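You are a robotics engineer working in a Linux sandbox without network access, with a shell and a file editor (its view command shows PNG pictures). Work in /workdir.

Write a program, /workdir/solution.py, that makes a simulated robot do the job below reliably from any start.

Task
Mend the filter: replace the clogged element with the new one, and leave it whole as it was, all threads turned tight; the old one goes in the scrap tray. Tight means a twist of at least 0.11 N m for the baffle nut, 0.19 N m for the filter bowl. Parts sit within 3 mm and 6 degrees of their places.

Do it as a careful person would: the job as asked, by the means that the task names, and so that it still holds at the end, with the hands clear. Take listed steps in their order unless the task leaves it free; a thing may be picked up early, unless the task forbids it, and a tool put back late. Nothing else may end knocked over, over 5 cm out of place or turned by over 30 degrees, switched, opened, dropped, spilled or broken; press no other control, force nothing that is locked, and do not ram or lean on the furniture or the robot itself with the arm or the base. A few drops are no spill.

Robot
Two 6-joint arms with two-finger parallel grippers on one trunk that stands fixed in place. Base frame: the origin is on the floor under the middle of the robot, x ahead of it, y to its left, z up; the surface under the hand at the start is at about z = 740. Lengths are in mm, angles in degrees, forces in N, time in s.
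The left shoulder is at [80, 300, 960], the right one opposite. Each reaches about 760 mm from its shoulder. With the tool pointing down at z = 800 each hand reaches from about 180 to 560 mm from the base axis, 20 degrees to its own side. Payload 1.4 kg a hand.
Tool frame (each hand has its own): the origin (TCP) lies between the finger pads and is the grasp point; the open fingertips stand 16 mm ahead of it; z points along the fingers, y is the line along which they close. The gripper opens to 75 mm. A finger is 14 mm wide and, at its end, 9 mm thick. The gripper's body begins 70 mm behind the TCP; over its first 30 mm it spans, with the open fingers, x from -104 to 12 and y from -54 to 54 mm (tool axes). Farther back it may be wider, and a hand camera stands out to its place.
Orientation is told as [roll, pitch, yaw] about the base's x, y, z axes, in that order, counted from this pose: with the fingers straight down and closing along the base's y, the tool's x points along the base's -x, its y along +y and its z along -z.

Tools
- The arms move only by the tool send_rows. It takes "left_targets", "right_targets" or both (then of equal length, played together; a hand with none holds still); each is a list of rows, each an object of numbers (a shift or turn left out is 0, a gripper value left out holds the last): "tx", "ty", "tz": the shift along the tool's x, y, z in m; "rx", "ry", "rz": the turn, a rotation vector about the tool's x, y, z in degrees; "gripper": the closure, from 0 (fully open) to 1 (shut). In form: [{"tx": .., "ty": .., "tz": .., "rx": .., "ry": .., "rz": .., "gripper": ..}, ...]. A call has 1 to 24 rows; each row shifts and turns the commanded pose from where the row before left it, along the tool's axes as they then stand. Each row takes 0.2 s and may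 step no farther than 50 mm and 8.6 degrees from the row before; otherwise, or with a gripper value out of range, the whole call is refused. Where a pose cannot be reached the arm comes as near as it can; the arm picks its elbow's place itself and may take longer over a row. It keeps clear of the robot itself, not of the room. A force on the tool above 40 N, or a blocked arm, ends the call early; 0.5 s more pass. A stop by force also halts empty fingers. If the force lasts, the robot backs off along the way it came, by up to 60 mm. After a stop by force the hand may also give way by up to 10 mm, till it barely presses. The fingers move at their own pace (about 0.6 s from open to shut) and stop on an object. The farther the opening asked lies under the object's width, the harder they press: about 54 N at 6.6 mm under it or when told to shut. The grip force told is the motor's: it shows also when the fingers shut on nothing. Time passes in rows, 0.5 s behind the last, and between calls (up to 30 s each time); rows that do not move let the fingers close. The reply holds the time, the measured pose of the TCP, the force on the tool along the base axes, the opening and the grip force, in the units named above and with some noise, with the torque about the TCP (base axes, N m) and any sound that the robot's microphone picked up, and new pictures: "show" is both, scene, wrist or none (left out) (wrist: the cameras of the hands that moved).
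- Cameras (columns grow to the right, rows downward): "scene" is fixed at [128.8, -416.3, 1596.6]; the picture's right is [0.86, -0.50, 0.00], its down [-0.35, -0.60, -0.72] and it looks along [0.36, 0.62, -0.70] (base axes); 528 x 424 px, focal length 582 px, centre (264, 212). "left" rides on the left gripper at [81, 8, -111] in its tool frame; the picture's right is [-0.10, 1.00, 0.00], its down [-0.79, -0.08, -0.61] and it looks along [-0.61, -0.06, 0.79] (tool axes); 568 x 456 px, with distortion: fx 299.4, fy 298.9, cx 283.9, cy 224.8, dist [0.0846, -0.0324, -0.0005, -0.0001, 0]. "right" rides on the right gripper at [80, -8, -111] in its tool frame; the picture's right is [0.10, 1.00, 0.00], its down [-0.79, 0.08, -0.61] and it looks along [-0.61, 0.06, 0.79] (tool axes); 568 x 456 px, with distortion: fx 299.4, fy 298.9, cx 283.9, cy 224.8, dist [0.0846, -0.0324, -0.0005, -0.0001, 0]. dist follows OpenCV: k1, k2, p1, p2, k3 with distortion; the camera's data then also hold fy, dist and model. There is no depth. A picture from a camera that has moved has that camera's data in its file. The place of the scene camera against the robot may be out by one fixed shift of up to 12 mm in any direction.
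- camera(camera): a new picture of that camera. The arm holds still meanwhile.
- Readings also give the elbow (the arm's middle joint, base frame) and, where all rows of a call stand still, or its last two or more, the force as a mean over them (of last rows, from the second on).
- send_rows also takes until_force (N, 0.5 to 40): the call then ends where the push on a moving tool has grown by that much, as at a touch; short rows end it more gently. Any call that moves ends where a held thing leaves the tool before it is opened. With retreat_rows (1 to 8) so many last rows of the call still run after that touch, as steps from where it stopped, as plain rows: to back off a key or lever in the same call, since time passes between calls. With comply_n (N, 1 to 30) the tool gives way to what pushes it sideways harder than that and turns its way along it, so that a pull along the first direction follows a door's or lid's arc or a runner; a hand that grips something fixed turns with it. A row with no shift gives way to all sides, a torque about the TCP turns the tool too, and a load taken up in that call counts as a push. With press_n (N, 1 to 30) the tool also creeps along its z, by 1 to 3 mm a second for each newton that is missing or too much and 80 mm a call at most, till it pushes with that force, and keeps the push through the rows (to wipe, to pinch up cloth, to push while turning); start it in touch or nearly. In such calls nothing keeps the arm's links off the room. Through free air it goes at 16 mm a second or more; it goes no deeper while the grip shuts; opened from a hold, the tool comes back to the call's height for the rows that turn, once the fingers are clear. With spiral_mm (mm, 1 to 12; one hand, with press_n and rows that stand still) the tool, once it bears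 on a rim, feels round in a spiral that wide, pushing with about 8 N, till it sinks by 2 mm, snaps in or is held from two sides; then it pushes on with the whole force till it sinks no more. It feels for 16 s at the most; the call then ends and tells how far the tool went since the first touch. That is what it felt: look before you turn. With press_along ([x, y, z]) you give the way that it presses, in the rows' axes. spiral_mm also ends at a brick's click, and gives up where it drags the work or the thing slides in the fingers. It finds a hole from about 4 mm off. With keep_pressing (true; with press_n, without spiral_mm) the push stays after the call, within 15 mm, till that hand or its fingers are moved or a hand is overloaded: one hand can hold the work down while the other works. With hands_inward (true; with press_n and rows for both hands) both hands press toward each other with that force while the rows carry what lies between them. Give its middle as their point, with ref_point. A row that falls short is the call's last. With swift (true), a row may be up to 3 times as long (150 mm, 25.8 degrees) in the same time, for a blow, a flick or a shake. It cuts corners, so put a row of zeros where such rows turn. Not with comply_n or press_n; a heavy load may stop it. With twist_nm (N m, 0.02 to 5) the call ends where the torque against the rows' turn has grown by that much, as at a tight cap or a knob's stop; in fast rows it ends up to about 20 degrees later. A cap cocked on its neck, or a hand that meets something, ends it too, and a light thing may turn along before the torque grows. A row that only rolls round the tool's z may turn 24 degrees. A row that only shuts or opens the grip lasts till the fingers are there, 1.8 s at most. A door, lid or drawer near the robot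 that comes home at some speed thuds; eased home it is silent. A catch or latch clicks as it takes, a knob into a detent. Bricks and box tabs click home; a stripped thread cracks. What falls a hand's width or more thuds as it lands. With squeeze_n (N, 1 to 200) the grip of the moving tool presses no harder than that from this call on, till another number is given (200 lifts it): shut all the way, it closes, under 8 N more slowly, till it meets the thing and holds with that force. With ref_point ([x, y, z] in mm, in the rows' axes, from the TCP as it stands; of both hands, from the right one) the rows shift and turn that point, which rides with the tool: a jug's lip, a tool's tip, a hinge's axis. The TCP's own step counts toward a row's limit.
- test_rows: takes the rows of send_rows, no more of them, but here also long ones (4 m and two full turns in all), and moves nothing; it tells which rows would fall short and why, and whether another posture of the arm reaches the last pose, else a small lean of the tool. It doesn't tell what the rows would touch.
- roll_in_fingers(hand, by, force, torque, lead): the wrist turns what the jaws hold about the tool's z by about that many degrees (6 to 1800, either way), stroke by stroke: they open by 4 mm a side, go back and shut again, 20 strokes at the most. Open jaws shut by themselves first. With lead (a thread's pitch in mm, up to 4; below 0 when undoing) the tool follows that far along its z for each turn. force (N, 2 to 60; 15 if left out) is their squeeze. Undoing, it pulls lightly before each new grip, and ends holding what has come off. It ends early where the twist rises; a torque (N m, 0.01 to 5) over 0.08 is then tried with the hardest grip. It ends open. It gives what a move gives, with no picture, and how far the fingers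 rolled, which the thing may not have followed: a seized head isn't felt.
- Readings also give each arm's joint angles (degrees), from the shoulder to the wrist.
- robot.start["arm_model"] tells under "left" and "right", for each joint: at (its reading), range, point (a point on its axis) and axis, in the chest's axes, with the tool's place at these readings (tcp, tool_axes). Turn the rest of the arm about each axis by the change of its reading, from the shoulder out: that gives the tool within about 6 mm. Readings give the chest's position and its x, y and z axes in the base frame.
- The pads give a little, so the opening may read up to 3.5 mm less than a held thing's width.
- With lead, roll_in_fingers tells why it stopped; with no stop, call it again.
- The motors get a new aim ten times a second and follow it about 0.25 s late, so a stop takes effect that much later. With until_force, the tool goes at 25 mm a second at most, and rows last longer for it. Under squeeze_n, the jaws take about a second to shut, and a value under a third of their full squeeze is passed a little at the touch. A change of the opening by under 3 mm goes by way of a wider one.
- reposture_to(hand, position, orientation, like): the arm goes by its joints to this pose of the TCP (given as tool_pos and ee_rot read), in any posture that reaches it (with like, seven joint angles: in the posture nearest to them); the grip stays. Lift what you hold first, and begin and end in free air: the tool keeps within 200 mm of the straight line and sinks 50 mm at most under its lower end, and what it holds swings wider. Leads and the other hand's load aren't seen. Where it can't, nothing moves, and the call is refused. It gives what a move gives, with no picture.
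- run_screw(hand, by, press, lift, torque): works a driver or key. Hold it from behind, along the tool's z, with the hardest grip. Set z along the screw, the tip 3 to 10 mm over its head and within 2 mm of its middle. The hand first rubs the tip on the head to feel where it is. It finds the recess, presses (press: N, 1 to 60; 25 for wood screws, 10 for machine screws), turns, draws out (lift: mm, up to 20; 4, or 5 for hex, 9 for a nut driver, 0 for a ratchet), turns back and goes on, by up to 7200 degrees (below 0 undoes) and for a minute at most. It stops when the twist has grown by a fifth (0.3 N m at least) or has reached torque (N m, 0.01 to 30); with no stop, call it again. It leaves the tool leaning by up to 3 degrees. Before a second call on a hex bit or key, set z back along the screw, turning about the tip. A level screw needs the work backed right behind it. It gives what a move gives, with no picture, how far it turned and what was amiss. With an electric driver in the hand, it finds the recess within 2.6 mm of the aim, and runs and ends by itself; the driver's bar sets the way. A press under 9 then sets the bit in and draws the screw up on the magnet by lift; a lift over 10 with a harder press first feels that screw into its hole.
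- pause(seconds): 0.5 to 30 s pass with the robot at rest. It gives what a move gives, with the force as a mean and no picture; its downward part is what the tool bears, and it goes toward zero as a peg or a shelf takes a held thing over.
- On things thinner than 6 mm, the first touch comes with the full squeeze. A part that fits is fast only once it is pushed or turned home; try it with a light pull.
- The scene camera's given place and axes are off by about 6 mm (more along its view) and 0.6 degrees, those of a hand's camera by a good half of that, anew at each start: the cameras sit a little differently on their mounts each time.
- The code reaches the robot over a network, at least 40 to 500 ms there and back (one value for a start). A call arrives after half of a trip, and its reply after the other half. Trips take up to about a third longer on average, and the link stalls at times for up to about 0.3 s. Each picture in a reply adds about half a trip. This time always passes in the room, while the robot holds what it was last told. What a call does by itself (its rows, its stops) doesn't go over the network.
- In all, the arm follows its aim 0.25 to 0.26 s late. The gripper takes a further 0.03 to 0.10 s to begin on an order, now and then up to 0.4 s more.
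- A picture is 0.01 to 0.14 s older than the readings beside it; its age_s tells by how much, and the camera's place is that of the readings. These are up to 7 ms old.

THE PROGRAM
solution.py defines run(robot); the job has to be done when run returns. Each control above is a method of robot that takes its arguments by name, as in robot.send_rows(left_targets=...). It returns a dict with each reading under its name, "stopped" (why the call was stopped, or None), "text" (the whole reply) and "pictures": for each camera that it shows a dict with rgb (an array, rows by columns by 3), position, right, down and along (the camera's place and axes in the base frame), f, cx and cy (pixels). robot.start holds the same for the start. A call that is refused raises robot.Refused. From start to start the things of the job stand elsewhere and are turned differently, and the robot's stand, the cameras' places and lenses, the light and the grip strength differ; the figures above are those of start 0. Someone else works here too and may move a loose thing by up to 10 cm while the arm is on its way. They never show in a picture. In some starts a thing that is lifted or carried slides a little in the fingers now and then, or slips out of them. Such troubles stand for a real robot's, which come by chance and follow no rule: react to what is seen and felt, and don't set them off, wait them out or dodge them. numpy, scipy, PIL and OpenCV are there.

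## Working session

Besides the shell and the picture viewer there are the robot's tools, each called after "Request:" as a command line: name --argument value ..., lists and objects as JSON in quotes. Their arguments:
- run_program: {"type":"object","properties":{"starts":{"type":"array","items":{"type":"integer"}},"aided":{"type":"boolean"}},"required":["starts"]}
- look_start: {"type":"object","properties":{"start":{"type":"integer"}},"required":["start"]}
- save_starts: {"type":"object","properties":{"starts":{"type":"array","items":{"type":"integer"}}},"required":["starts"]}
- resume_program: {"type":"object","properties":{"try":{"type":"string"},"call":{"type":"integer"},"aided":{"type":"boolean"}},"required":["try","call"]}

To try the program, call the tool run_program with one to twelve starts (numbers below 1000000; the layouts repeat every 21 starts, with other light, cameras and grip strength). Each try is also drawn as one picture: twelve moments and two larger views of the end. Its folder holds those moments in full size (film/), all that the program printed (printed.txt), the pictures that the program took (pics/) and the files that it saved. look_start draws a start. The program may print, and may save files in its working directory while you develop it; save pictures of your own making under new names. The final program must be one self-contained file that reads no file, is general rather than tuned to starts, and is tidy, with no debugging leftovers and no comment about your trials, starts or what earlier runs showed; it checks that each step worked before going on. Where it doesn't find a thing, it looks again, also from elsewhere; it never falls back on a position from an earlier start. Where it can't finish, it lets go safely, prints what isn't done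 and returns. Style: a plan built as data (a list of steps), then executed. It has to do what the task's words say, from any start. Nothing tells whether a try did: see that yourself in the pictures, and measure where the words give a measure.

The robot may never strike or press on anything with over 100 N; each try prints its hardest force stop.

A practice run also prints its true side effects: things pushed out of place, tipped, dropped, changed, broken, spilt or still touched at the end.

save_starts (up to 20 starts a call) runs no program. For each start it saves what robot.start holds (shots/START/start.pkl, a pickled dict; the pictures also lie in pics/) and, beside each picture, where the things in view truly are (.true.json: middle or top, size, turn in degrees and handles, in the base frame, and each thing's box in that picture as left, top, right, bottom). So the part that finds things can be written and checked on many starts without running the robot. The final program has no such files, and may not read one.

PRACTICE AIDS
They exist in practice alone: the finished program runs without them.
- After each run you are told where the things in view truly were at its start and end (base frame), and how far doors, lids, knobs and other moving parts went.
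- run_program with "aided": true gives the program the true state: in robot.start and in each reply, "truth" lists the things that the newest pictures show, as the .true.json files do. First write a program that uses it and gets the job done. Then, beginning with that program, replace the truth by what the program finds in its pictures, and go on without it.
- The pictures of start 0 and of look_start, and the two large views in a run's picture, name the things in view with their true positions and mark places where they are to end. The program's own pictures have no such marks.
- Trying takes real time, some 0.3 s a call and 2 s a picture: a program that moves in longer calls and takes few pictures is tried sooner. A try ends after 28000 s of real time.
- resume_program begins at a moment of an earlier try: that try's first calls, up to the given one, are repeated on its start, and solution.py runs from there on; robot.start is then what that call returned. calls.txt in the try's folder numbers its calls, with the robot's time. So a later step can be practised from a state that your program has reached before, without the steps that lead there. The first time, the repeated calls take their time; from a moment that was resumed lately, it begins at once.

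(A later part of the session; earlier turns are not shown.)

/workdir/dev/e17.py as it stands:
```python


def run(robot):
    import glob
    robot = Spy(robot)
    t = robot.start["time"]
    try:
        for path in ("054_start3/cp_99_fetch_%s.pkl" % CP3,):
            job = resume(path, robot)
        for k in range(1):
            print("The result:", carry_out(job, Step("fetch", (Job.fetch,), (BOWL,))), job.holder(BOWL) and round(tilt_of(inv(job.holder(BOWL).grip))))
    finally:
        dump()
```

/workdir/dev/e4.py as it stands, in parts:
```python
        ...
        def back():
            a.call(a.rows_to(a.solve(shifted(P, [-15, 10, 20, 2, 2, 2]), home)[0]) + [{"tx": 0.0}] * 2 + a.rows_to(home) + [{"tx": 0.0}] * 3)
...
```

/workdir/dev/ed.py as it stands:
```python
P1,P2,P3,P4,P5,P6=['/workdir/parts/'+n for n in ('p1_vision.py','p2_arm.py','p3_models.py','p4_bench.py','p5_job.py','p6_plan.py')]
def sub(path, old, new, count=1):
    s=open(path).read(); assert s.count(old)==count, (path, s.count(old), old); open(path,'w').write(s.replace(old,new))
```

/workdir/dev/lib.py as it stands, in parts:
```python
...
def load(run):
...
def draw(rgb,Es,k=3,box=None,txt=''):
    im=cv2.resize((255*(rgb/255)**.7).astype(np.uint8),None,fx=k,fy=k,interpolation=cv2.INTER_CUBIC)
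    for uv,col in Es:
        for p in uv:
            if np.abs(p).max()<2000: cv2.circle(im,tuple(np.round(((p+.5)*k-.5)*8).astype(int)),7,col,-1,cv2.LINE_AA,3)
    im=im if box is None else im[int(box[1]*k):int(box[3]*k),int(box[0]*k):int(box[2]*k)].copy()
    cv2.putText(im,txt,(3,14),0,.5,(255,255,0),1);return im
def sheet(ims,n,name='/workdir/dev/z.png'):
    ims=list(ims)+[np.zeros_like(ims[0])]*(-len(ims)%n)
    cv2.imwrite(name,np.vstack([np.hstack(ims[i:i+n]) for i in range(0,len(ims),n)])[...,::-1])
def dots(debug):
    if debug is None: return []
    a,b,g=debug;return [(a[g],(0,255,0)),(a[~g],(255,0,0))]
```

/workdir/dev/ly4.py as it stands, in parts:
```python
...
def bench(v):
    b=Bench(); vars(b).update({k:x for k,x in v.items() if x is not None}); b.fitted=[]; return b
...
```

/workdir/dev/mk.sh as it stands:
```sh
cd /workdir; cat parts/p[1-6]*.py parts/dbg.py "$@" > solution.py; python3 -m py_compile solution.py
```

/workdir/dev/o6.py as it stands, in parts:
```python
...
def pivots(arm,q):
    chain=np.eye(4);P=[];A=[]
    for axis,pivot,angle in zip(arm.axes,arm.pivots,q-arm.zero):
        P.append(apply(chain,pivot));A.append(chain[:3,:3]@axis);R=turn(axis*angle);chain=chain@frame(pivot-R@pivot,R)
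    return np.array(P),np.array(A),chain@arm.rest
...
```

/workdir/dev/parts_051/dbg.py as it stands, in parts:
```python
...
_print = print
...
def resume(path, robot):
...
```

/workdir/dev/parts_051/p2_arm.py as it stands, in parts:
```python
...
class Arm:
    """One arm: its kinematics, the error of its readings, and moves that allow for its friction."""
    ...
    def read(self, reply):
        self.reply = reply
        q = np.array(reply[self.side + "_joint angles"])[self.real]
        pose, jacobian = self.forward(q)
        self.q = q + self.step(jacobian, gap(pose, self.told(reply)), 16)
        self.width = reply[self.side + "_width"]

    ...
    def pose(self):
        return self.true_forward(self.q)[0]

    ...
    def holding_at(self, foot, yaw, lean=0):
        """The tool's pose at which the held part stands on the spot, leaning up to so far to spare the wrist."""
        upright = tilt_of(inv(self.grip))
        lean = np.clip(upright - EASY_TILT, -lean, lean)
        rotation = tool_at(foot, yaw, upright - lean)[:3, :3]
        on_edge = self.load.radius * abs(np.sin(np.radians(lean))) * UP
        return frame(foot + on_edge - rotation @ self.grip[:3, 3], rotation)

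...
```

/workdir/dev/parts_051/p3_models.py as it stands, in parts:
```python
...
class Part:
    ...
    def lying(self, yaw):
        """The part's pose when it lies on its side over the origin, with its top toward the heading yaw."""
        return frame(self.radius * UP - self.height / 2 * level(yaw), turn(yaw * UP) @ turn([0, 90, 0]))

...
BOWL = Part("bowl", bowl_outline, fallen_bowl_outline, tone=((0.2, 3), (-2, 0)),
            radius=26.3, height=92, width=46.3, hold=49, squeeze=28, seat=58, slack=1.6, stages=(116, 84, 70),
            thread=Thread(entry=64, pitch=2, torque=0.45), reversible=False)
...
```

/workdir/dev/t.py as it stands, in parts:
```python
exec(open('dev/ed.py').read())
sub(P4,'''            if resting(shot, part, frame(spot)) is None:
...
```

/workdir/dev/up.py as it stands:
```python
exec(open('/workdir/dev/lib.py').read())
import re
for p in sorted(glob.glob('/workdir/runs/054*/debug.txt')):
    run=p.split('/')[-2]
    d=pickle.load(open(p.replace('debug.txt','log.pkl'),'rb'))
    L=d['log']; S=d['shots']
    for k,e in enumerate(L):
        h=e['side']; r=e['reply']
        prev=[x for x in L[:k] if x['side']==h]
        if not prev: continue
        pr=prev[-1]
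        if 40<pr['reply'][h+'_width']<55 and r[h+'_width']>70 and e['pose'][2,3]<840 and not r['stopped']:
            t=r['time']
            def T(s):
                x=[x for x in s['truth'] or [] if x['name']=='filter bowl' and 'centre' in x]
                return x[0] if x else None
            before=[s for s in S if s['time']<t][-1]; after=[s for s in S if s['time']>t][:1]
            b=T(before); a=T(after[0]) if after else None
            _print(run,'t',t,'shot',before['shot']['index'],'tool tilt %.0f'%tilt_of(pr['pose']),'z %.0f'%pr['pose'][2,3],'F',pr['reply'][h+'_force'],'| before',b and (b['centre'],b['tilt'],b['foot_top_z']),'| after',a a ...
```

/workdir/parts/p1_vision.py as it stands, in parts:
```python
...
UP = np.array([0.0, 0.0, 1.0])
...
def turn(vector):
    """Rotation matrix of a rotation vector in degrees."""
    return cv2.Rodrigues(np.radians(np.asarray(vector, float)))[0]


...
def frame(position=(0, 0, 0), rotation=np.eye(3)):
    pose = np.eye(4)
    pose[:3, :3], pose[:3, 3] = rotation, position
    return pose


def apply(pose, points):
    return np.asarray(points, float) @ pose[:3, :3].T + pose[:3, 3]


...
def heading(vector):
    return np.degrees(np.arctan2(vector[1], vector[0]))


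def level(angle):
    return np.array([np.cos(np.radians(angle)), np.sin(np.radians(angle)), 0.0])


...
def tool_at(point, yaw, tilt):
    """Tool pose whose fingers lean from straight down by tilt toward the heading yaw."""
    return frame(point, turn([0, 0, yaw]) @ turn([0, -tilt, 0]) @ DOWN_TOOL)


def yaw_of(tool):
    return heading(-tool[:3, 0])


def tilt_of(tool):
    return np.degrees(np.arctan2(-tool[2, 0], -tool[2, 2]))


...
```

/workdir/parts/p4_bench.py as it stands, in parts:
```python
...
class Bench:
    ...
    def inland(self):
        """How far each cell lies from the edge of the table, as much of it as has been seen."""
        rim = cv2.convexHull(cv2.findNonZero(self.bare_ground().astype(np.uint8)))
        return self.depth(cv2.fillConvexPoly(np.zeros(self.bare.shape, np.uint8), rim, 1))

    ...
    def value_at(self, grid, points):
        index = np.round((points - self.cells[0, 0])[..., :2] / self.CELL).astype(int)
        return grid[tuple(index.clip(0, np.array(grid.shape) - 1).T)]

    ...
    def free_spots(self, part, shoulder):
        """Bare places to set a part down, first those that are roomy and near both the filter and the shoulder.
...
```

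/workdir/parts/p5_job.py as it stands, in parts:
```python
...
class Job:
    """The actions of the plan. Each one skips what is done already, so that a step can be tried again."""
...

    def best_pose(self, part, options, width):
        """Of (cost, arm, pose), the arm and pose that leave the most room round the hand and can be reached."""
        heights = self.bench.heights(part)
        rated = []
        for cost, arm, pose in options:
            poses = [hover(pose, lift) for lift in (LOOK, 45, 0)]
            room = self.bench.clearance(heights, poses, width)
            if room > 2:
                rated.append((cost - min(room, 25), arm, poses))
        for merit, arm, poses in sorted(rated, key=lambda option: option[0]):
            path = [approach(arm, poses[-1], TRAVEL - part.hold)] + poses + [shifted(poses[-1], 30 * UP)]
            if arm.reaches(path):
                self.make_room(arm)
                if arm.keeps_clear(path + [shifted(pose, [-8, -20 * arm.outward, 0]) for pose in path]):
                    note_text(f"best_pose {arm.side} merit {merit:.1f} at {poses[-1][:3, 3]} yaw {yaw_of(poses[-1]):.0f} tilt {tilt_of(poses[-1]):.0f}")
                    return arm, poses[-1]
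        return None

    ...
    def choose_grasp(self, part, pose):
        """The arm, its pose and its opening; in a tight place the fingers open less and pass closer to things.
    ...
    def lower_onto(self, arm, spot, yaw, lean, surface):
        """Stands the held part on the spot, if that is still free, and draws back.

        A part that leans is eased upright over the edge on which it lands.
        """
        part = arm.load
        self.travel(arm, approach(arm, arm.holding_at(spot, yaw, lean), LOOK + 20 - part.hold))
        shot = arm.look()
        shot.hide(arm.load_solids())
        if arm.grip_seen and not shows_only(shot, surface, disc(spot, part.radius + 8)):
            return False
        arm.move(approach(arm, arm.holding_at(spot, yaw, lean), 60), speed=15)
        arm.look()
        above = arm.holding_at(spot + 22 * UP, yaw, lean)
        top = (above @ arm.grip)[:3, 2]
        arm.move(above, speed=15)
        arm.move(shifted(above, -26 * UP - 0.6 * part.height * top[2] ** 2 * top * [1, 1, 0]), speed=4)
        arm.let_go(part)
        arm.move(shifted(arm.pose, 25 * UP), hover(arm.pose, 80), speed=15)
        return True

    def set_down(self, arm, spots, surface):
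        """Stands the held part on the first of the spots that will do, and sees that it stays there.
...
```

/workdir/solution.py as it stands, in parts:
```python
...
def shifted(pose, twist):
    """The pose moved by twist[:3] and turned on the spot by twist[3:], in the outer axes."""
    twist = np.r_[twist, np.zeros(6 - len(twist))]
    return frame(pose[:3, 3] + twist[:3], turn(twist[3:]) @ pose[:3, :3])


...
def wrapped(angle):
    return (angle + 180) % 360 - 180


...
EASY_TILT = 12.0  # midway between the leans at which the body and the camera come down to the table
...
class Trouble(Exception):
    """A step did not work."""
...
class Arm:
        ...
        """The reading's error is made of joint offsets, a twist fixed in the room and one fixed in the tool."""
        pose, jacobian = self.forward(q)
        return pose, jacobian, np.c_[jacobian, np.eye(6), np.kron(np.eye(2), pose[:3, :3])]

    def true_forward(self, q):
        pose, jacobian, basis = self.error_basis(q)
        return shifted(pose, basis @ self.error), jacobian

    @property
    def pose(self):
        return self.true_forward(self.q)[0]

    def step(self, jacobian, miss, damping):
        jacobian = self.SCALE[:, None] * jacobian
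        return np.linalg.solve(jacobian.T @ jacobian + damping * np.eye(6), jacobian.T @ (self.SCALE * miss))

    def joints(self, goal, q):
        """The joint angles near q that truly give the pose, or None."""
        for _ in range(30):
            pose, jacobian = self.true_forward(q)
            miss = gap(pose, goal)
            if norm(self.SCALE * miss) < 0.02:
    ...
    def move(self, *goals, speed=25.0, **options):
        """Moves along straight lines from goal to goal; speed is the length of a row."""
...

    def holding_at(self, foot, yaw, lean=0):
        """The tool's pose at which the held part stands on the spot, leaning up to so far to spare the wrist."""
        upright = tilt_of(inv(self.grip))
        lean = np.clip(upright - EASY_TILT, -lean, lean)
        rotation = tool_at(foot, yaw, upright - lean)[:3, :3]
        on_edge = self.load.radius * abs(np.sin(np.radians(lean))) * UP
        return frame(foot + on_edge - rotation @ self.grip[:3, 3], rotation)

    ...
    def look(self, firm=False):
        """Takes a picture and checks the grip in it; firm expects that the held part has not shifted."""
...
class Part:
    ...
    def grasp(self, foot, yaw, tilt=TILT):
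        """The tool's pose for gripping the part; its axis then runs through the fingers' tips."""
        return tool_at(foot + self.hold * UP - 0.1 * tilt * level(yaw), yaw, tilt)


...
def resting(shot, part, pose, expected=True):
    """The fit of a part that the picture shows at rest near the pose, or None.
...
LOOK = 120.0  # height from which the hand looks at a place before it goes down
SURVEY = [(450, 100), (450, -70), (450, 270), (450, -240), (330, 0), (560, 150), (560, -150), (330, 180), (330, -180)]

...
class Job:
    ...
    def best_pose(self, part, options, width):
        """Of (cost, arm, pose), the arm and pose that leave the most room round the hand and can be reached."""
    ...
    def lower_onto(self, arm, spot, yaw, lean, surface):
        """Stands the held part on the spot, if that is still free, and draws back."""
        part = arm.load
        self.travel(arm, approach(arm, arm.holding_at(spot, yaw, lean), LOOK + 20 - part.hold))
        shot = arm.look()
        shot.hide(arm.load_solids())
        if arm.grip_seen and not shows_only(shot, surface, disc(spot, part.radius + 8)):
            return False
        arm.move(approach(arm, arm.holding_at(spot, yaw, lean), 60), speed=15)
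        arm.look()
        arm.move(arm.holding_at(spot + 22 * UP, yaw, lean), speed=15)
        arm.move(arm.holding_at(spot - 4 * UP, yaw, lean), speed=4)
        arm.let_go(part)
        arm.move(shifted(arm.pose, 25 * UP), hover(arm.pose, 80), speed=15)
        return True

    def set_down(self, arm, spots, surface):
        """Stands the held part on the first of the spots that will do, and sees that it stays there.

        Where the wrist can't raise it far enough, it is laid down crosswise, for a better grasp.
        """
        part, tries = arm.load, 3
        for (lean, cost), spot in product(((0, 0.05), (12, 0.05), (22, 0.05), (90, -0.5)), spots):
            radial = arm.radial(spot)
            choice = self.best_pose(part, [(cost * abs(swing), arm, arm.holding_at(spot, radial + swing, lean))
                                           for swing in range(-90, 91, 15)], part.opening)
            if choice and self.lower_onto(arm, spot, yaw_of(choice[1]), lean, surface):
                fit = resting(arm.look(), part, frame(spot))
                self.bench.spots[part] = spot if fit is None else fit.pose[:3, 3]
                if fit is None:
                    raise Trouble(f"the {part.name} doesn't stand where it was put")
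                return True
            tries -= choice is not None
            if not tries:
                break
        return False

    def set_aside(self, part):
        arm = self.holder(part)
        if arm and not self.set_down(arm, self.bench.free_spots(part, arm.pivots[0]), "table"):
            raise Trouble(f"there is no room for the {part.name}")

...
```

```bash
cd /workdir; cat > dev/laydown.py <<'E'
exec(open('/workdir/dev/lib.py').read())
import time
Arm.keeps_clear=lambda s,p:True
note_text=lambda t:None
class Done(Exception): pass
def lower(self,arm,spot,yaw,lean,surface): raise Done(spot,yaw,lean)
Job.lower_onto=lower
Job.make_room=lambda s,a:None
for run,cp,side in(('054_start3','99_fetch_224',1),('054_start3','99_fetch_224',0),('054_start18','99_fetch_240',1),('054_start17','99_fetch_242',0),('054_start11','99_fetch',0)):
    j=resume(f'{run}/cp_{cp}.pkl',None);arm=j.arms[side];t0=time.time()
    arm.load=BOWL; lying=frame([400,0,740])@BOWL.lying(0)
    arm.grip=inv(tool_at(apply(lying,46*UP),0,5)@frame(-7*UP))@lying
    arm.grip=arm.grip@frame(rotation=turn((heading(arm.grip[1])-90)*UP))
    j.bench.spots.pop(BOWL,None)
    try: _print(j.set_down(arm,j.bench.free_spots(BOWL,arm.pivots[0]),'table'))
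    except Done as d:
        spot,yaw,lean=d.args; pose=arm.holding_at(spot,yaw,lean)@arm.grip
        arm.load=None; j.tried=[]
        a,g,o=j.choose_grasp(BOWL,frame(spot)@BOWL.lying(heading(pose[:3,2])))
        _print(run,arm.side,'lay',spot,round(yaw),lean,'inland',j.bench.value_at(j.bench.inland(),spot),'-> grasp',a.side,round(yaw_of(g)),round(tilt_of(g)),'%.0fs'%(time.time()-t0))
E
timeout 280 python3 dev/laydown.py; sed "s/% CP3/% 140/" dev/e17.py > dev/e18.py; sh dev/mk.sh dev/e18.py
```

```text
054_start3 right lay [ 350. -240.  740.] -78 90 inland 205.0 -> grasp right -78 -25 42s
054_start3 left lay [510. 220. 740.] -100 90 inland 62.999992 -> grasp left -100 -25 40s
054_start18 right lay [ 335. -230.  740.] -76 90 inland 200.0 -> grasp right -76 -15 47s
054_start17 left lay [370. 215. 740.] -105 90 inland 65.0 -> grasp left -105 -35 32s
054_start11 left lay [515. 215. 740.] -101 90 inland 66.98449 -> grasp left -101 -25 41s
```

Request:
resume_program --try "054_start3" --call 140 --aided true

```text
start 3: the program ran to its end; ended at 928 s after 221 calls; force stops 0; side effects: none; picture: runs/055_start3/film.png
truly, at the start (base frame, mm): element middle [283.0, -1.0, 756.0], turned -79.0 degrees; baffle nut middle [437.0, -55.0, 842.0], turned -135.0 degrees; filter bowl middle [437.0, -55.0, 844.0], turned -135.0 degrees; scrap tray top [600.0, 65.0, 744.0], turned -135.0 degrees; leaflet middle [600.0, -344.0, 873.0], turned -143.0 degrees; scrap tray middle [600.0, 65.0, 757.0], turned -135.0 degrees
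truly, at the end (base frame, mm): element middle [283.0, -1.0, 756.0], turned -79.0 degrees; baffle nut middle [437.0, -55.0, 842.0], turned -135.0 degrees; filter bowl middle [349.0, -281.0, 765.0], turned 10.0 degrees; scrap tray top [600.0, 65.0, 744.0], turned -135.0 degrees; leaflet middle [600.0, -344.0, 873.0], turned -143.0 degrees; light sensor middle [115.0, -595.0, 761.0], turned -135.0 degrees; scrap tray middle [600.0, 65.0, 757.0], turned -135.0 degrees
Trouble at 'fetch': the bowl doesn't stand where it was put.
Trouble at 'fetch': the bowl doesn't stand where it was put.
Trouble at 'fetch': the bowl doesn't stand where it was put.
Trouble at 'fetch': the bowl doesn't stand where it was put.
Trouble at 'fetch': the bowl doesn't stand where it was put.
Trouble at 'fetch': the bowl doesn't stand where it was put.
Trouble at 'fetch': the bowl doesn't stand where it was put.
Trouble at 'fetch': the bowl doesn't stand where it was put.
The result: False None
```

```bash
cd /workdir; grep "found\|best_pose\|Trouble\|would" runs/055_start3/debug.txt | cut -c1-150; sed -i "s/runs\/054\*/runs\/055*/" dev/up.py; python3 dev/up.py | sed 's/055_start//; s/\.0\b//g' | cut -c1-170
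```

```text
    found bowl at [ 444.74 -198.6   740.72] axis [0.56 0.83 0.  ]
    best_pose right merit 188.7 at [ 445.76 -197.1   773.78] yaw 56 tilt -15
    best_pose right merit -25.0 at [ 456.53 -224.93  802.05] yaw 11 tilt 52
Trouble at 'fetch': the bowl doesn't stand where it was put.
    found bowl at [ 493.66 -208.33  742.16] axis [0.98 0.22 0.  ]
    best_pose right merit 232.3 at [ 485.27 -210.18  775.43] yaw 12 tilt -5
    best_pose right merit -70.0 at [ 356.72 -272.61  783.59] yaw -78 tilt 12
Trouble at 'fetch': the bowl doesn't stand where it was put.
    found bowl at [ 361.92 -285.72  738.44] axis [ 0.17 -0.99  0.  ]
    best_pose right merit 216.8 at [ 362.02 -286.32  771.71] yaw -80 tilt -5
    best_pose right merit -70.0 at [ 358.33 -281.18  784.7 ] yaw -78 tilt 12
Trouble at 'fetch': the bowl doesn't stand where it was put.
    found bowl at [ 366.75 -286.37  734.95] axis [ 0.22 -0.98  0.  ]
    best_pose right merit 220.4 at [ 366.88 -286.96  768.22] yaw -78 tilt -5
    best_pose right merit -6.2 at [ 465.5  -223.21  793.52] yaw 11 tilt 58
Trouble at 'fetch': the bowl doesn't stand where it was put.
    found bowl at [ 500.43 -202.99  740.68] axis [0.98 0.2  0.  ]
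    best_pose right merit 235.2 at [ 499.83 -203.12  773.95] yaw 12 tilt 5
    best_pose right merit -70.0 at [ 358.08 -278.94  783.33] yaw -78 tilt 12
Trouble at 'fetch': the bowl doesn't stand where it was put.
    found bowl at [ 358.72 -283.27  740.14] axis [ 0.18 -0.98  0.  ]
    best_pose right merit 212.9 at [ 358.83 -283.87  773.41] yaw -80 tilt -5
    best_pose right merit -70.0 at [ 358.33 -280.85  785.63] yaw -78 tilt 12
Trouble at 'fetch': the bowl doesn't stand where it was put.
    found bowl at [ 355.44 -283.54  740.37] axis [ 0.17 -0.98  0.  ]
    best_pose right merit 211.3 at [ 355.55 -284.14  773.64] yaw -80 tilt -5
    best_pose right merit -6.8 at [ 462.66 -223.15  792.9 ] yaw 11 tilt 58
Trouble at 'fetch': the bowl doesn't stand where it was put.
    found bowl at [ 498.45 -206.    741.26] axis [0.98 0.21 0.  ]
    best_pose right merit 235.8 at [ 497.85 -206.13  774.53] yaw 12 tilt 5
    best_pose right merit -70.0 at [ 358.14 -281.56  779.18] yaw -78 tilt 12
Trouble at 'fetch': the bowl doesn't stand where it was put.
3 t 363.5 shot 6 tool tilt 53 z 803 F [-0.9, -1.9, 3.6] | before ([448, -223, 838], 30, [782, 893]) | after ([489, -209, 765], 94)
3 t 440.9 shot 14 tool tilt 12 z 780 F [0.7, -1.3, 7.5] | before ([352, -273, 834], 76, [797, 871]) | after ([352, -280, 765], 94)
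3 t 525.5 shot 22 tool tilt 12 z 781 F [-0.6, -1, 6.3] | before ([351, -271, 834], 77, [798, 871]) | after ([353, -282, 765], 94)
3 t 598.3 shot 30 tool tilt 61 z 796 F [-1.5, -0.3, 5.9] | before ([449, -217, 836], 33, [782, 890]) | after ([494, -204, 765], 94)
3 t 679.8 shot 38 tool tilt 12 z 779 F [0.5, -0.7, 5.8] | before ([351, -271, 829], 87, [794, 863]) | after ([350, -277, 765], 94)
3 t 760.5 shot 46 tool tilt 12 z 782 F [-0.6, 0.3, 4.2] | before ([352, -270, 835], 77, [794, 876]) | after ([348, -277, 765], 94)
3 t 839.2 shot 54 tool tilt 60 z 796 F [-4.5, 0.2, 6.6] | before ([449, -218, 836], 33, [781, 891]) | after ([493, -207, 765], 94)
3 t 925.5 shot 62 tool tilt 12 z 777 F [0.2, -1.4, 5.1] | before ([351, -278, 828], 85, [792, 863]) | after ([349, -281, 765], 94)
```

```bash
cd /workdir; python3 - <<'E'
exec(open('dev/ed.py').read())
sub(P5,'''        """Stands the held part on the spot, if that is still free, and draws back.

        A part that leans is eased upright over the edge on which it lands.
        """''','''        """Stands the held part on the spot, if that is still free, and draws back."""''')
sub(P5,'''        above = arm.holding_at(spot + 22 * UP, yaw, lean)
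        top = (above @ arm.grip)[:3, 2]
        arm.move(above, speed=15)
        arm.move(shifted(above, -26 * UP - 0.6 * part.height * top[2] ** 2 * top * [1, 1, 0]), speed=4)
''','''        arm.move(arm.holding_at(spot + 22 * UP, yaw, lean), speed=15)
        arm.move(arm.holding_at(spot - 4 * UP, yaw, lean), speed=4)
''')
s=open(P5).read()
a=s.index('    def set_down(self'); b=s.index('    def set_aside(self')
s=s[:a]+'''    def way_down(self, arm, spot, lean):
        """The arm and its pose for setting the held part on the spot, or None.

        It is laid down only where the hand can then take it from nearer to its top.
        """
        part, radial = arm.load, arm.radial(spot)
        yaws = radial + np.arange(-90, 91, 15)
        if lean == LAID:
            point, tilt = spot + (part.radius + 6) * UP, -27 if arm.tips_forward else 35
            regrasp = self.best_pose(part, [(0, arm, tool_at(point, yaw, tilt)) for yaw in yaws], part.opening)
            yaws = [yaw_of(regrasp[1])] if regrasp else []
        options = [(0.05 * abs(wrapped(yaw - radial)), arm, arm.holding_at(spot, yaw, lean)) for yaw in yaws]
        return self.best_pose(part, options, part.opening)

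    def set_down(self, arm, spots, surface):
        """Stands the held part on the first of the spots that will do, and sees that it stays there.

        Where the wrist can't raise it far enough to keep it from tipping, it is laid down for a better grasp.
        """
        part, tries = arm.load, 3
        steady = part.tipping_angle - 10 * arm.tips_forward  # a forward lean grows as the wrist gives way
        for lean, spot in product([lean for lean in (0, 12, 22) if lean < steady] + [LAID], spots):
            choice = self.way_down(arm, spot, lean)
            if choice and self.lower_onto(arm, spot, yaw_of(choice[1]), lean, surface):
                fit = resting(arm.look(), part, frame(spot))
                self.bench.spots[part] = spot if fit is None else fit.pose[:3, 3]
                if fit is None:
                    raise Trouble(f"the {part.name} doesn't stand where it was put")
                return True
            tries -= choice is not None
            if not tries:
                break
        return False

'''+s[b:]
open(P5,'w').write(s)
sub(P5,'''SURVEY = [''','''LAID = 90  # the lean of a part that is put down on its side
SURVEY = [''')
sub(P2,'''    def holding_at(self''','''    @property
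    def tips_forward(self):
        """Whether the held part's top leans ahead when the wrist is at ease."""
        return tilt_of(inv(self.grip)) > EASY_TILT

    def holding_at(self''')
sub(P3,'''    @property
    def solid(self):''','''    @property
    def tipping_angle(self):
        return np.degrees(np.arctan2(2 * self.radius, self.height))

    @property
    def solid(self):''')
E
sed "s/% CP3/% 140/; s/    t = robot.start\[\"time\"\]/    globals()['TRIES'] = 2/" dev/e17.py > dev/e18.py; sh dev/mk.sh dev/e18.py; python3 dev/final.py; sh dev/mk.sh dev/e18.py; tail -14 solution.py
```

```text
unused: []
undefined: []
long lines: [] total 1725
    checkpoint(name + (f"_{job.robot.count}" if os.path.exists(f"cp_{name}.pkl") else ""), job.robot, job)


def run(robot):
    import glob
    robot = Spy(robot)
    globals()['TRIES'] = 2
    try:
        for path in ("054_start3/cp_99_fetch_%s.pkl" % 140,):
            job = resume(path, robot)
        for k in range(1):
            print("The result:", carry_out(job, Step("fetch", (Job.fetch,), (BOWL,))), job.holder(BOWL) and round(tilt_of(inv(job.holder(BOWL).grip))))
    finally:
        dump()
```

Request:
resume_program --try "054_start3" --call 140 --aided true

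```text
start 3: the program ran to its end; ended at 393 s after 39 calls; force stops 0; side effects: filter bowl is still touched; picture: runs/056_start3/film.png
truly, at the start (base frame, mm): element middle [283.0, -1.0, 756.0], turned -79.0 degrees; baffle nut middle [437.0, -55.0, 842.0], turned -135.0 degrees; filter bowl middle [437.0, -55.0, 844.0], turned -135.0 degrees; scrap tray top [600.0, 65.0, 744.0], turned -135.0 degrees; leaflet middle [600.0, -344.0, 873.0], turned -143.0 degrees; scrap tray middle [600.0, 65.0, 757.0], turned -135.0 degrees
truly, at the end (base frame, mm): element middle [283.0, -1.0, 756.0], turned -79.0 degrees; baffle nut middle [437.0, -55.0, 842.0], turned -135.0 degrees; filter bowl middle [465.0, -175.0, 765.0], turned 157.0 degrees; clogged element middle [437.0, -55.0, 820.0], turned -135.0 degrees; scrap tray top [600.0, 65.0, 744.0], turned -135.0 degrees; leaflet middle [600.0, -344.0, 873.0], turned -143.0 degrees; scrap tray middle [600.0, 65.0, 757.0], turned -135.0 degrees
Trouble at 'fetch': the bowl doesn't stand where it was put.
Trouble at 'fetch': the fingers missed the bowl.
The result: False None
```

```bash
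cd /workdir; grep -v "fit#" runs/056_start3/debug.txt | cut -c1-190 | awk '{ if ($0 ~ /would|every row/) {c++} else print }' | tail -48; grep -c "would" runs/056_start3/debug.txt; cat > dev/v.py <<'E'
exec(open('/workdir/dev/lib.py').read())
d=load('056_start3');S=d['shots']
sheet([draw(r['shot']['rgb'],[e for f in r['fits'][-1:] for e in dots(f[2])],.75,None,f"{i} t={r['time']}") for i,r in list(enumerate(S))[-8:]],4)
E
python3 dev/v.py
```

```text
===== fetch 99_fetch t = 298.5 wall 05:57:58 cpu 1 MB 82
CHECKPOINT 99_fetch call 140
  141 t=300.3 r p=[ 325.65 -244.32  991.9 ] lead=[-0.26 -0.41  0.66 -0.8   0.47  0.43] F=[1.2, 0.4, 0.9] T=[0.03, 0.04, 0.05] w=74.7 g=0.0  
    found bowl at [ 444.74 -198.65  740.9 ] axis [0.57 0.82 0.  ]
    best_pose right merit 188.4 at [ 445.77 -197.15  773.96] yaw 56 tilt -15
  144 t=313.4 r p=[ 443.52 -198.04  893.28] lead=[ 0.31  1.14  0.8  -1.09  0.44 -0.65] F=[0.2, -0.4, 0.5] T=[0.05, 0.03, -0.05] w=74.7 g=0.1  
  145 t=314.2 r p=[ 443.87 -198.41  893.72] lead=[ 0.1   0.04  0.05 -0.01  0.08  0.  ] F=[0.2, 0.1, -0.2] T=[-0.03, 0.02, -0.03] w=74.7 g=0.0  
  147 t=316.4 r p=[ 443.92 -198.67  848.07] lead=[ 0.26  1.34  0.36 -0.47  0.57 -0.61] F=[0.0, -0.7, 1.1] T=[0.05, 0.05, -0.06] w=74.7 g=0.1  
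  149 t=320.0 r p=[ 445.35 -196.94  784.78] lead=[ 0.42  2.07 -0.2  -0.79  1.35  1.1 ] F=[-4.1, -2.7, 2.5] T=[0.42, -0.06, 0.04] w=74.6 g=0.0  
  151 t=321.4 r p=[ 444.82 -196.52  782.83] lead=[ 0.18  3.39  0.26 -1.39 -0.09  0.22] F=[-1.7, -3.5, 7.4] T=[0.95, -0.12, -0.04] w=74.5 g=0.1  
  152 t=323.8 r p=[ 444.7  -196.3   783.94] lead=[ 0.11  0.04  0.24 -0.36  0.4   0.2 ] F=[2.2, 1.1, 0.9] T=[0.01, -0.06, 0.01] w=45.5 g=24.4  
  153 t=325.4 r p=[ 445.36 -196.58  803.77] lead=[ 0.08 -1.96 -0.76  1.15  0.02  0.08] F=[0.3, 0.1, -0.6] T=[0.02, 0.0, 0.0] w=45.5 g=24.7  
    best_pose right merit -4.3 at [ 455.  -225.   772.3] yaw 71 tilt -27
    best_pose right merit -22.0 at [ 466.72 -192.55  801.78] yaw 71 tilt 12
  157 t=352.1 r p=[ 462.09 -197.41  889.37] lead=[-0.06  0.87  0.65 -0.89 -0.73 -0.39] F=[-0.1, -0.4, 0.5] T=[-0.02, 0.0, -0.01] w=45.5 g=23.8  
  159 t=353.8 r p=[ 462.73 -196.24  857.92] lead=[-0.2   0.87  0.55 -0.78 -0.55 -0.62] F=[-0.6, 0.4, -0.7] T=[-0.04, -0.01, 0.0] w=45.5 g=23.7  
  161 t=355.8 r p=[ 464.14 -193.1   820.96] lead=[ 0.18  0.88  0.78 -0.96  0.04  0.58] F=[0.0, 0.3, 0.2] T=[-0.05, 0.01, -0.01] w=45.5 g=24.9  
  162 t=358.1 r p=[ 463.83 -193.58  795.69] lead=[ 0.01  0.81  1.09 -1.41 -0.02 -0.04] F=[0.3, -0.8, 1.9] T=[-0.05, 0.02, -0.02] w=45.5 g=24.4  
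  163 t=359.5 r p=[ 464.04 -193.85  795.95] lead=[ 0.04  0.06 -0.05  0.05  0.01  0.07] F=[0.5, -0.4, -0.6] T=[0.04, 0.03, 0.0] w=75.2 g=0.1  
  164 t=361.7 r p=[ 457.43 -208.05  874.12] lead=[-0.42 -1.07 -1.57  1.31 -0.7  -0.68] F=[-0.8, 0.6, -1.8] T=[-0.02, -0.01, -0.02] w=75.2 g=0.1  
Trouble at 'fetch': the bowl doesn't stand where it was put.
  167 t=364.5 r p=[ 457.11 -207.77  873.94] lead=[-0.08 -0.09  0.02 -0.08 -0.07 -0.03] F=[0.3, 0.1, -1.0] T=[0.01, 0.01, 0.01] w=75.2 g=0.1  
  168 t=365.8 r p=[ 456.93 -207.59  873.83] lead=[-0.03  0.02 -0.06  0.03  0.01 -0.01] F=[-0.1, 0.2, 0.1] T=[0.01, -0.02, 0.02] w=75.2 g=0.1  
===== fetch 99_fetch t = 365.8 wall 06:00:05 cpu 34 MB 160
CHECKPOINT 99_fetch_168 call 168
  169 t=369.5 r p=[ 359.07 -242.01  990.59] lead=[-0.27 -0.68  0.57  0.8   0.44  0.58] F=[1.0, 0.1, 0.7] T=[0.03, -0.03, 0.03] w=75.2 g=0.0  
    found bowl at [ 469.78 -174.79  740.92] axis [0.33 0.94 0.  ]
    best_pose right merit 246.3 at [ 469.57 -175.37  774.2 ] yaw 70 tilt 5
  172 t=383.1 r p=[ 464.83 -185.84  891.49] lead=[ 0.29  1.04  0.57 -0.43  0.6  -0.59] F=[0.9, -0.5, 0.4] T=[-0.04, 0.02, -0.03] w=75.2 g=0.1  
  173 t=383.9 r p=[ 465.08 -185.94  891.8 ] lead=[ 0.04  0.07 -0.03  0.07  0.02 -0.08] F=[0.0, -0.1, -0.7] T=[0.04, 0.04, 0.0] w=75.2 g=0.0  
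  175 t=386.1 r p=[ 467.62 -183.01  849.09] lead=[ 0.45  1.23  0.54 -0.47  0.15 -0.78] F=[-0.1, 0.4, 1.1] T=[0.01, 0.05, -0.02] w=75.2 g=0.0  
  177 t=389.8 r p=[ 466.99 -177.08  791.62] lead=[ 0.45  2.97  1.27 -3.29  0.89  0.56] F=[-1.4, -3.6, 8.3] T=[0.89, 0.16, 0.15] w=75.2 g=0.2  
  179 t=392.8 r p=[ 468.49 -177.14  792.59] lead=[ 0.11  0.17 -0.04  0.26  0.1   0.09] F=[-0.4, -0.3, 0.5] T=[0.04, -0.01, 0.02] w=39.5 g=25.6  
Trouble at 'fetch': the fingers missed the bowl.
The result: False None
0
```

View /workdir/dev/z.png

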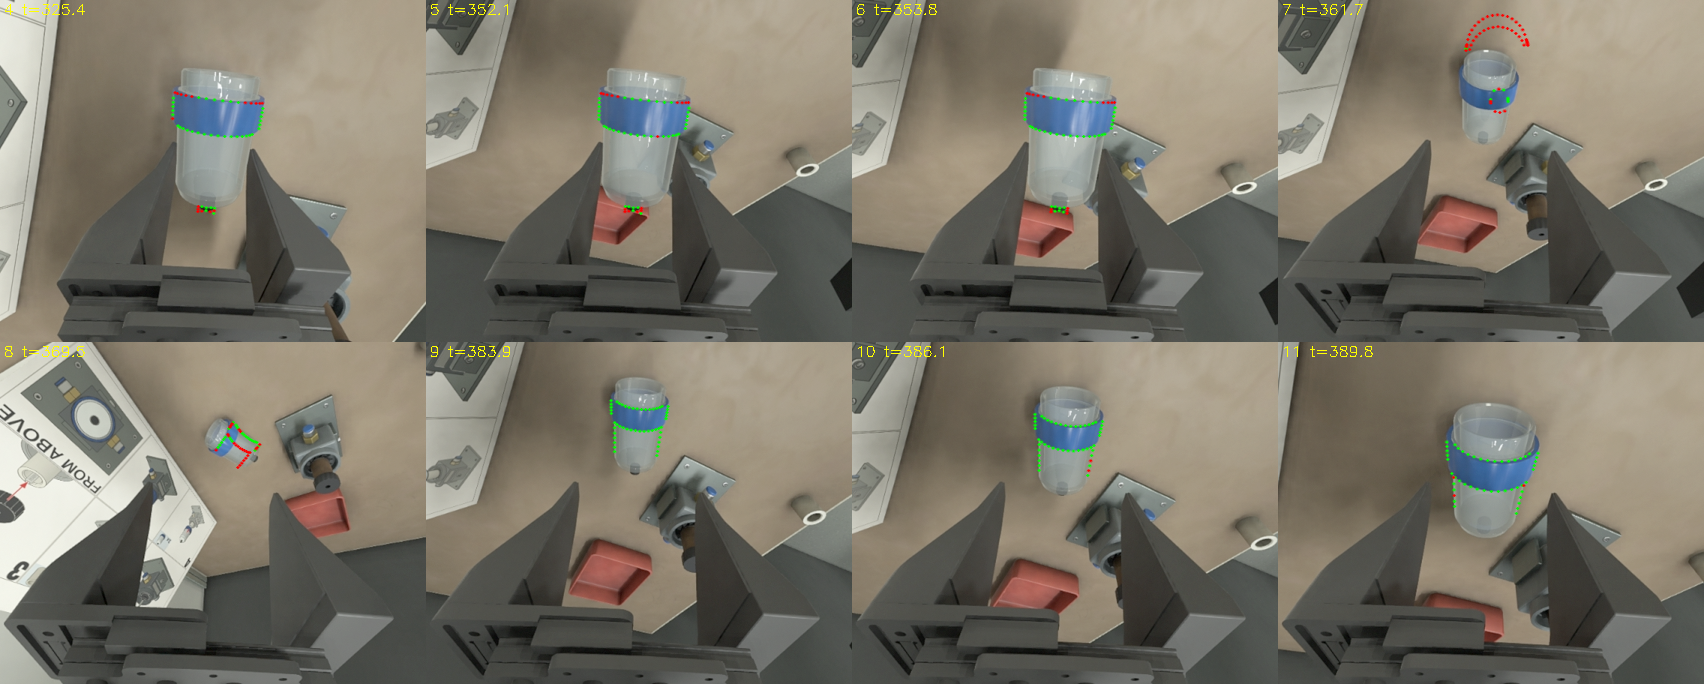

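```bash
cd /workdir; python3 - <<'E'
exec(open('dev/ed.py').read())
sub(P5,'''            point, tilt = spot + (part.radius + 6) * UP, -27 if arm.tips_forward else 35
            regrasp = self.best_pose(part, [(0, arm, tool_at(point, yaw, tilt)) for yaw in yaws], part.opening)
''','''            side = 1 if arm.tips_forward else -1
            middles = [spot + (part.radius + 6) * UP + side * part.height / 2 * level(yaw) for yaw in yaws]
            grasps = [(0, arm, tool_at(middle, yaw, -27 * side)) for middle, yaw in zip(middles, yaws)]
            regrasp = self.best_pose(part, grasps, part.opening, margin=15)
''')
sub(P5,"def best_pose(self, part, options, width):","def best_pose(self, part, options, width, margin=2):")
sub(P5,"if room > 2:","if room > margin:")
E
sed "s/% CP3/% 140/; s/    t = robot.start\[\"time\"\]/    globals()['TRIES'] = 3/" dev/e17.py > dev/e18.py; python3 dev/final.py; sh dev/mk.sh dev/e18.py
```

```text
unused: []
undefined: []
long lines: [] total 1727
```

Request:
resume_program --try "054_start3" --call 140 --aided true

```text
start 3: the program ran to its end; ended at 459 s after 68 calls; force stops 0; side effects: filter bowl is still touched; picture: runs/057_start3/film.png
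truly, at the start (base frame, mm): element middle [283.0, -1.0, 756.0], turned -79.0 degrees; baffle nut middle [437.0, -55.0, 842.0], turned -135.0 degrees; filter bowl middle [437.0, -55.0, 844.0], turned -135.0 degrees; scrap tray top [600.0, 65.0, 744.0], turned -135.0 degrees; leaflet middle [600.0, -344.0, 873.0], turned -143.0 degrees; scrap tray middle [600.0, 65.0, 757.0], turned -135.0 degrees
truly, at the end (base frame, mm): element middle [283.0, -1.0, 756.0], turned -79.0 degrees; baffle nut middle [437.0, -55.0, 842.0], turned -135.0 degrees; filter bowl middle [449.0, -222.0, 807.0], turned 95.0 degrees; clogged element middle [437.0, -55.0, 820.0], turned -135.0 degrees; scrap tray top [600.0, 65.0, 744.0], turned -135.0 degrees; leaflet middle [600.0, -344.0, 873.0], turned -143.0 degrees; scrap tray middle [600.0, 65.0, 757.0], turned -135.0 degrees
Trouble at 'fetch': the bowl doesn't stand where it was put.
The result: True 28
```

```bash
cd /workdir; python3 dev/final.py; cp solution.py dev/final_058.py; cp -r parts dev/parts_058; diff dev/final_051.py solution.py
```

```text
unused: []
undefined: []
long lines: [] total 1727
627a628,632
>     @property
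>     def tips_forward(self):
>         """Whether the held part's top leans ahead when the wrist is at ease."""
>         return tilt_of(inv(self.grip)) > EASY_TILT
> 
816a822,825
>     def tipping_angle(self):
>         return np.degrees(np.arctan2(2 * self.radius, self.height))
> 
>     @property
935a945,949
>     def inland(self):
>         """How far each cell lies from the edge of the table, as much of it as has been seen."""
>         rim = cv2.convexHull(cv2.findNonZero(self.bare_ground().astype(np.uint8)))
>         return self.depth(cv2.fillConvexPoly(np.zeros(self.bare.shape, np.uint8), rim, 1))
> 
1033c1047,1050
<         """Bare places to set a part down, first those that are roomy and near both the filter and the shoulder."""
---
>         """Bare places to set a part down, first those that are roomy and near both the filter and the shoulder.
> 
>         The taller the part, the farther it rolls if it falls, so the more it is kept from the table's edge.
>         """
1035c1052
<         away = apart(self.cells, self.filter[:3, 3])
---
>         away, stretch = apart(self.cells, self.filter[:3, 3]), apart(self.cells, shoulder)
1037,1038c1054,1057
<         merit = np.minimum(room, 55) + 0.4 * np.min(others + [0 * room + 150], 0)
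<         merit -= 0.15 * away + 0.2 * np.abs(apart(self.cells, shoulder) - 400)
---
>         nearest = np.min(others + [0 * room + 150], 0)
>         merit = np.minimum(room, 55) + 0.4 * nearest + part.height / 90 * np.minimum(self.inland(), 190)
>         merit -= 0.15 * away + 0.2 * np.abs(stretch - 400)
>         merit -= 2 * np.maximum(110 - nearest, 0) + 2 * np.maximum(stretch - 575, 0)
1053a1073
> LAID = 90  # the lean of a part that is put down on its side
1070,1071c1090,1091
<     stretch = np.interp(apart(pose[:3, 3], arm.pivots[0]), (490, 550), (0.25, 1))
<     return hover(pose, lift, stretch if arm.load else 1)
---
>     spare = 435 + 4.4 * tilt_of(pose) - apart(pose[:3, 3], arm.pivots[0])  # reach left straight above the pose
>     return hover(pose, lift, np.interp(spare, (-30, 30), (1, 0.25)) if arm.load else 1)
1125c1145
<     def best_pose(self, part, options, width):
---
>     def best_pose(self, part, options, width, margin=2):
1132c1152
<             if room > 2:
---
>             if room > margin:
1334,1339c1354,1360
<         for lift in (60, 8):
<             shot = arm.look()
<             shot.hide(arm.load_solids())
<             if lift > 50 and arm.grip_seen and not shows_only(shot, surface, disc(spot, part.radius + 8)):
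<                 return False
<             arm.move(approach(arm, arm.holding_at(spot, yaw, lean), lift), speed=15)
---
>         shot = arm.look()
>         shot.hide(arm.load_solids())
>         if arm.grip_seen and not shows_only(shot, surface, disc(spot, part.radius + 8)):
>             return False
>         arm.move(approach(arm, arm.holding_at(spot, yaw, lean), 60), speed=15)
>         arm.look()
>         arm.move(arm.holding_at(spot + 22 * UP, yaw, lean), speed=15)
1344a1366,1381
>     def way_down(self, arm, spot, lean):
>         """The arm and its pose for setting the held part on the spot, or None.
> 
>         It is laid down only where the hand can then take it from nearer to its top.
>         """
>         part, radial = arm.load, arm.radial(spot)
>         yaws = radial + np.arange(-90, 91, 15)
>         if lean == LAID:
>             side = 1 if arm.tips_forward else -1
>             middles = [spot + (part.radius + 6) * UP + side * part.height / 2 * level(yaw) for yaw in yaws]
>             grasps = [(0, arm, tool_at(middle, yaw, -27 * side)) for middle, yaw in zip(middles, yaws)]
>             regrasp = self.best_pose(part, grasps, part.opening, margin=15)
>             yaws = [yaw_of(regrasp[1])] if regrasp else []
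>         options = [(0.05 * abs(wrapped(yaw - radial)), arm, arm.holding_at(spot, yaw, lean)) for yaw in yaws]
>         return self.best_pose(part, options, part.opening)
> 
1348c1385
<         Where the wrist can't raise it far enough, it is laid down crosswise, for a better grasp.
---
>         Where the wrist can't raise it far enough to keep it from tipping, it is laid down for a better grasp.
1351,1354c1388,1390
<         for (lean, cost), spot in product(((0, 0.05), (12, 0.05), (22, 0.05), (90, -0.5)), spots):
<             radial = arm.radial(spot)
<             choice = self.best_pose(part, [(cost * abs(swing), arm, arm.holding_at(spot, radial + swing, lean))
<                                            for swing in range(-90, 91, 15)], part.opening)
---
>         steady = part.tipping_angle - 10 * arm.tips_forward  # a forward lean grows as the wrist gives way
>         for lean, spot in product([lean for lean in (0, 12, 22) if lean < steady] + [LAID], spots):
>             choice = self.way_down(arm, spot, lean)
```

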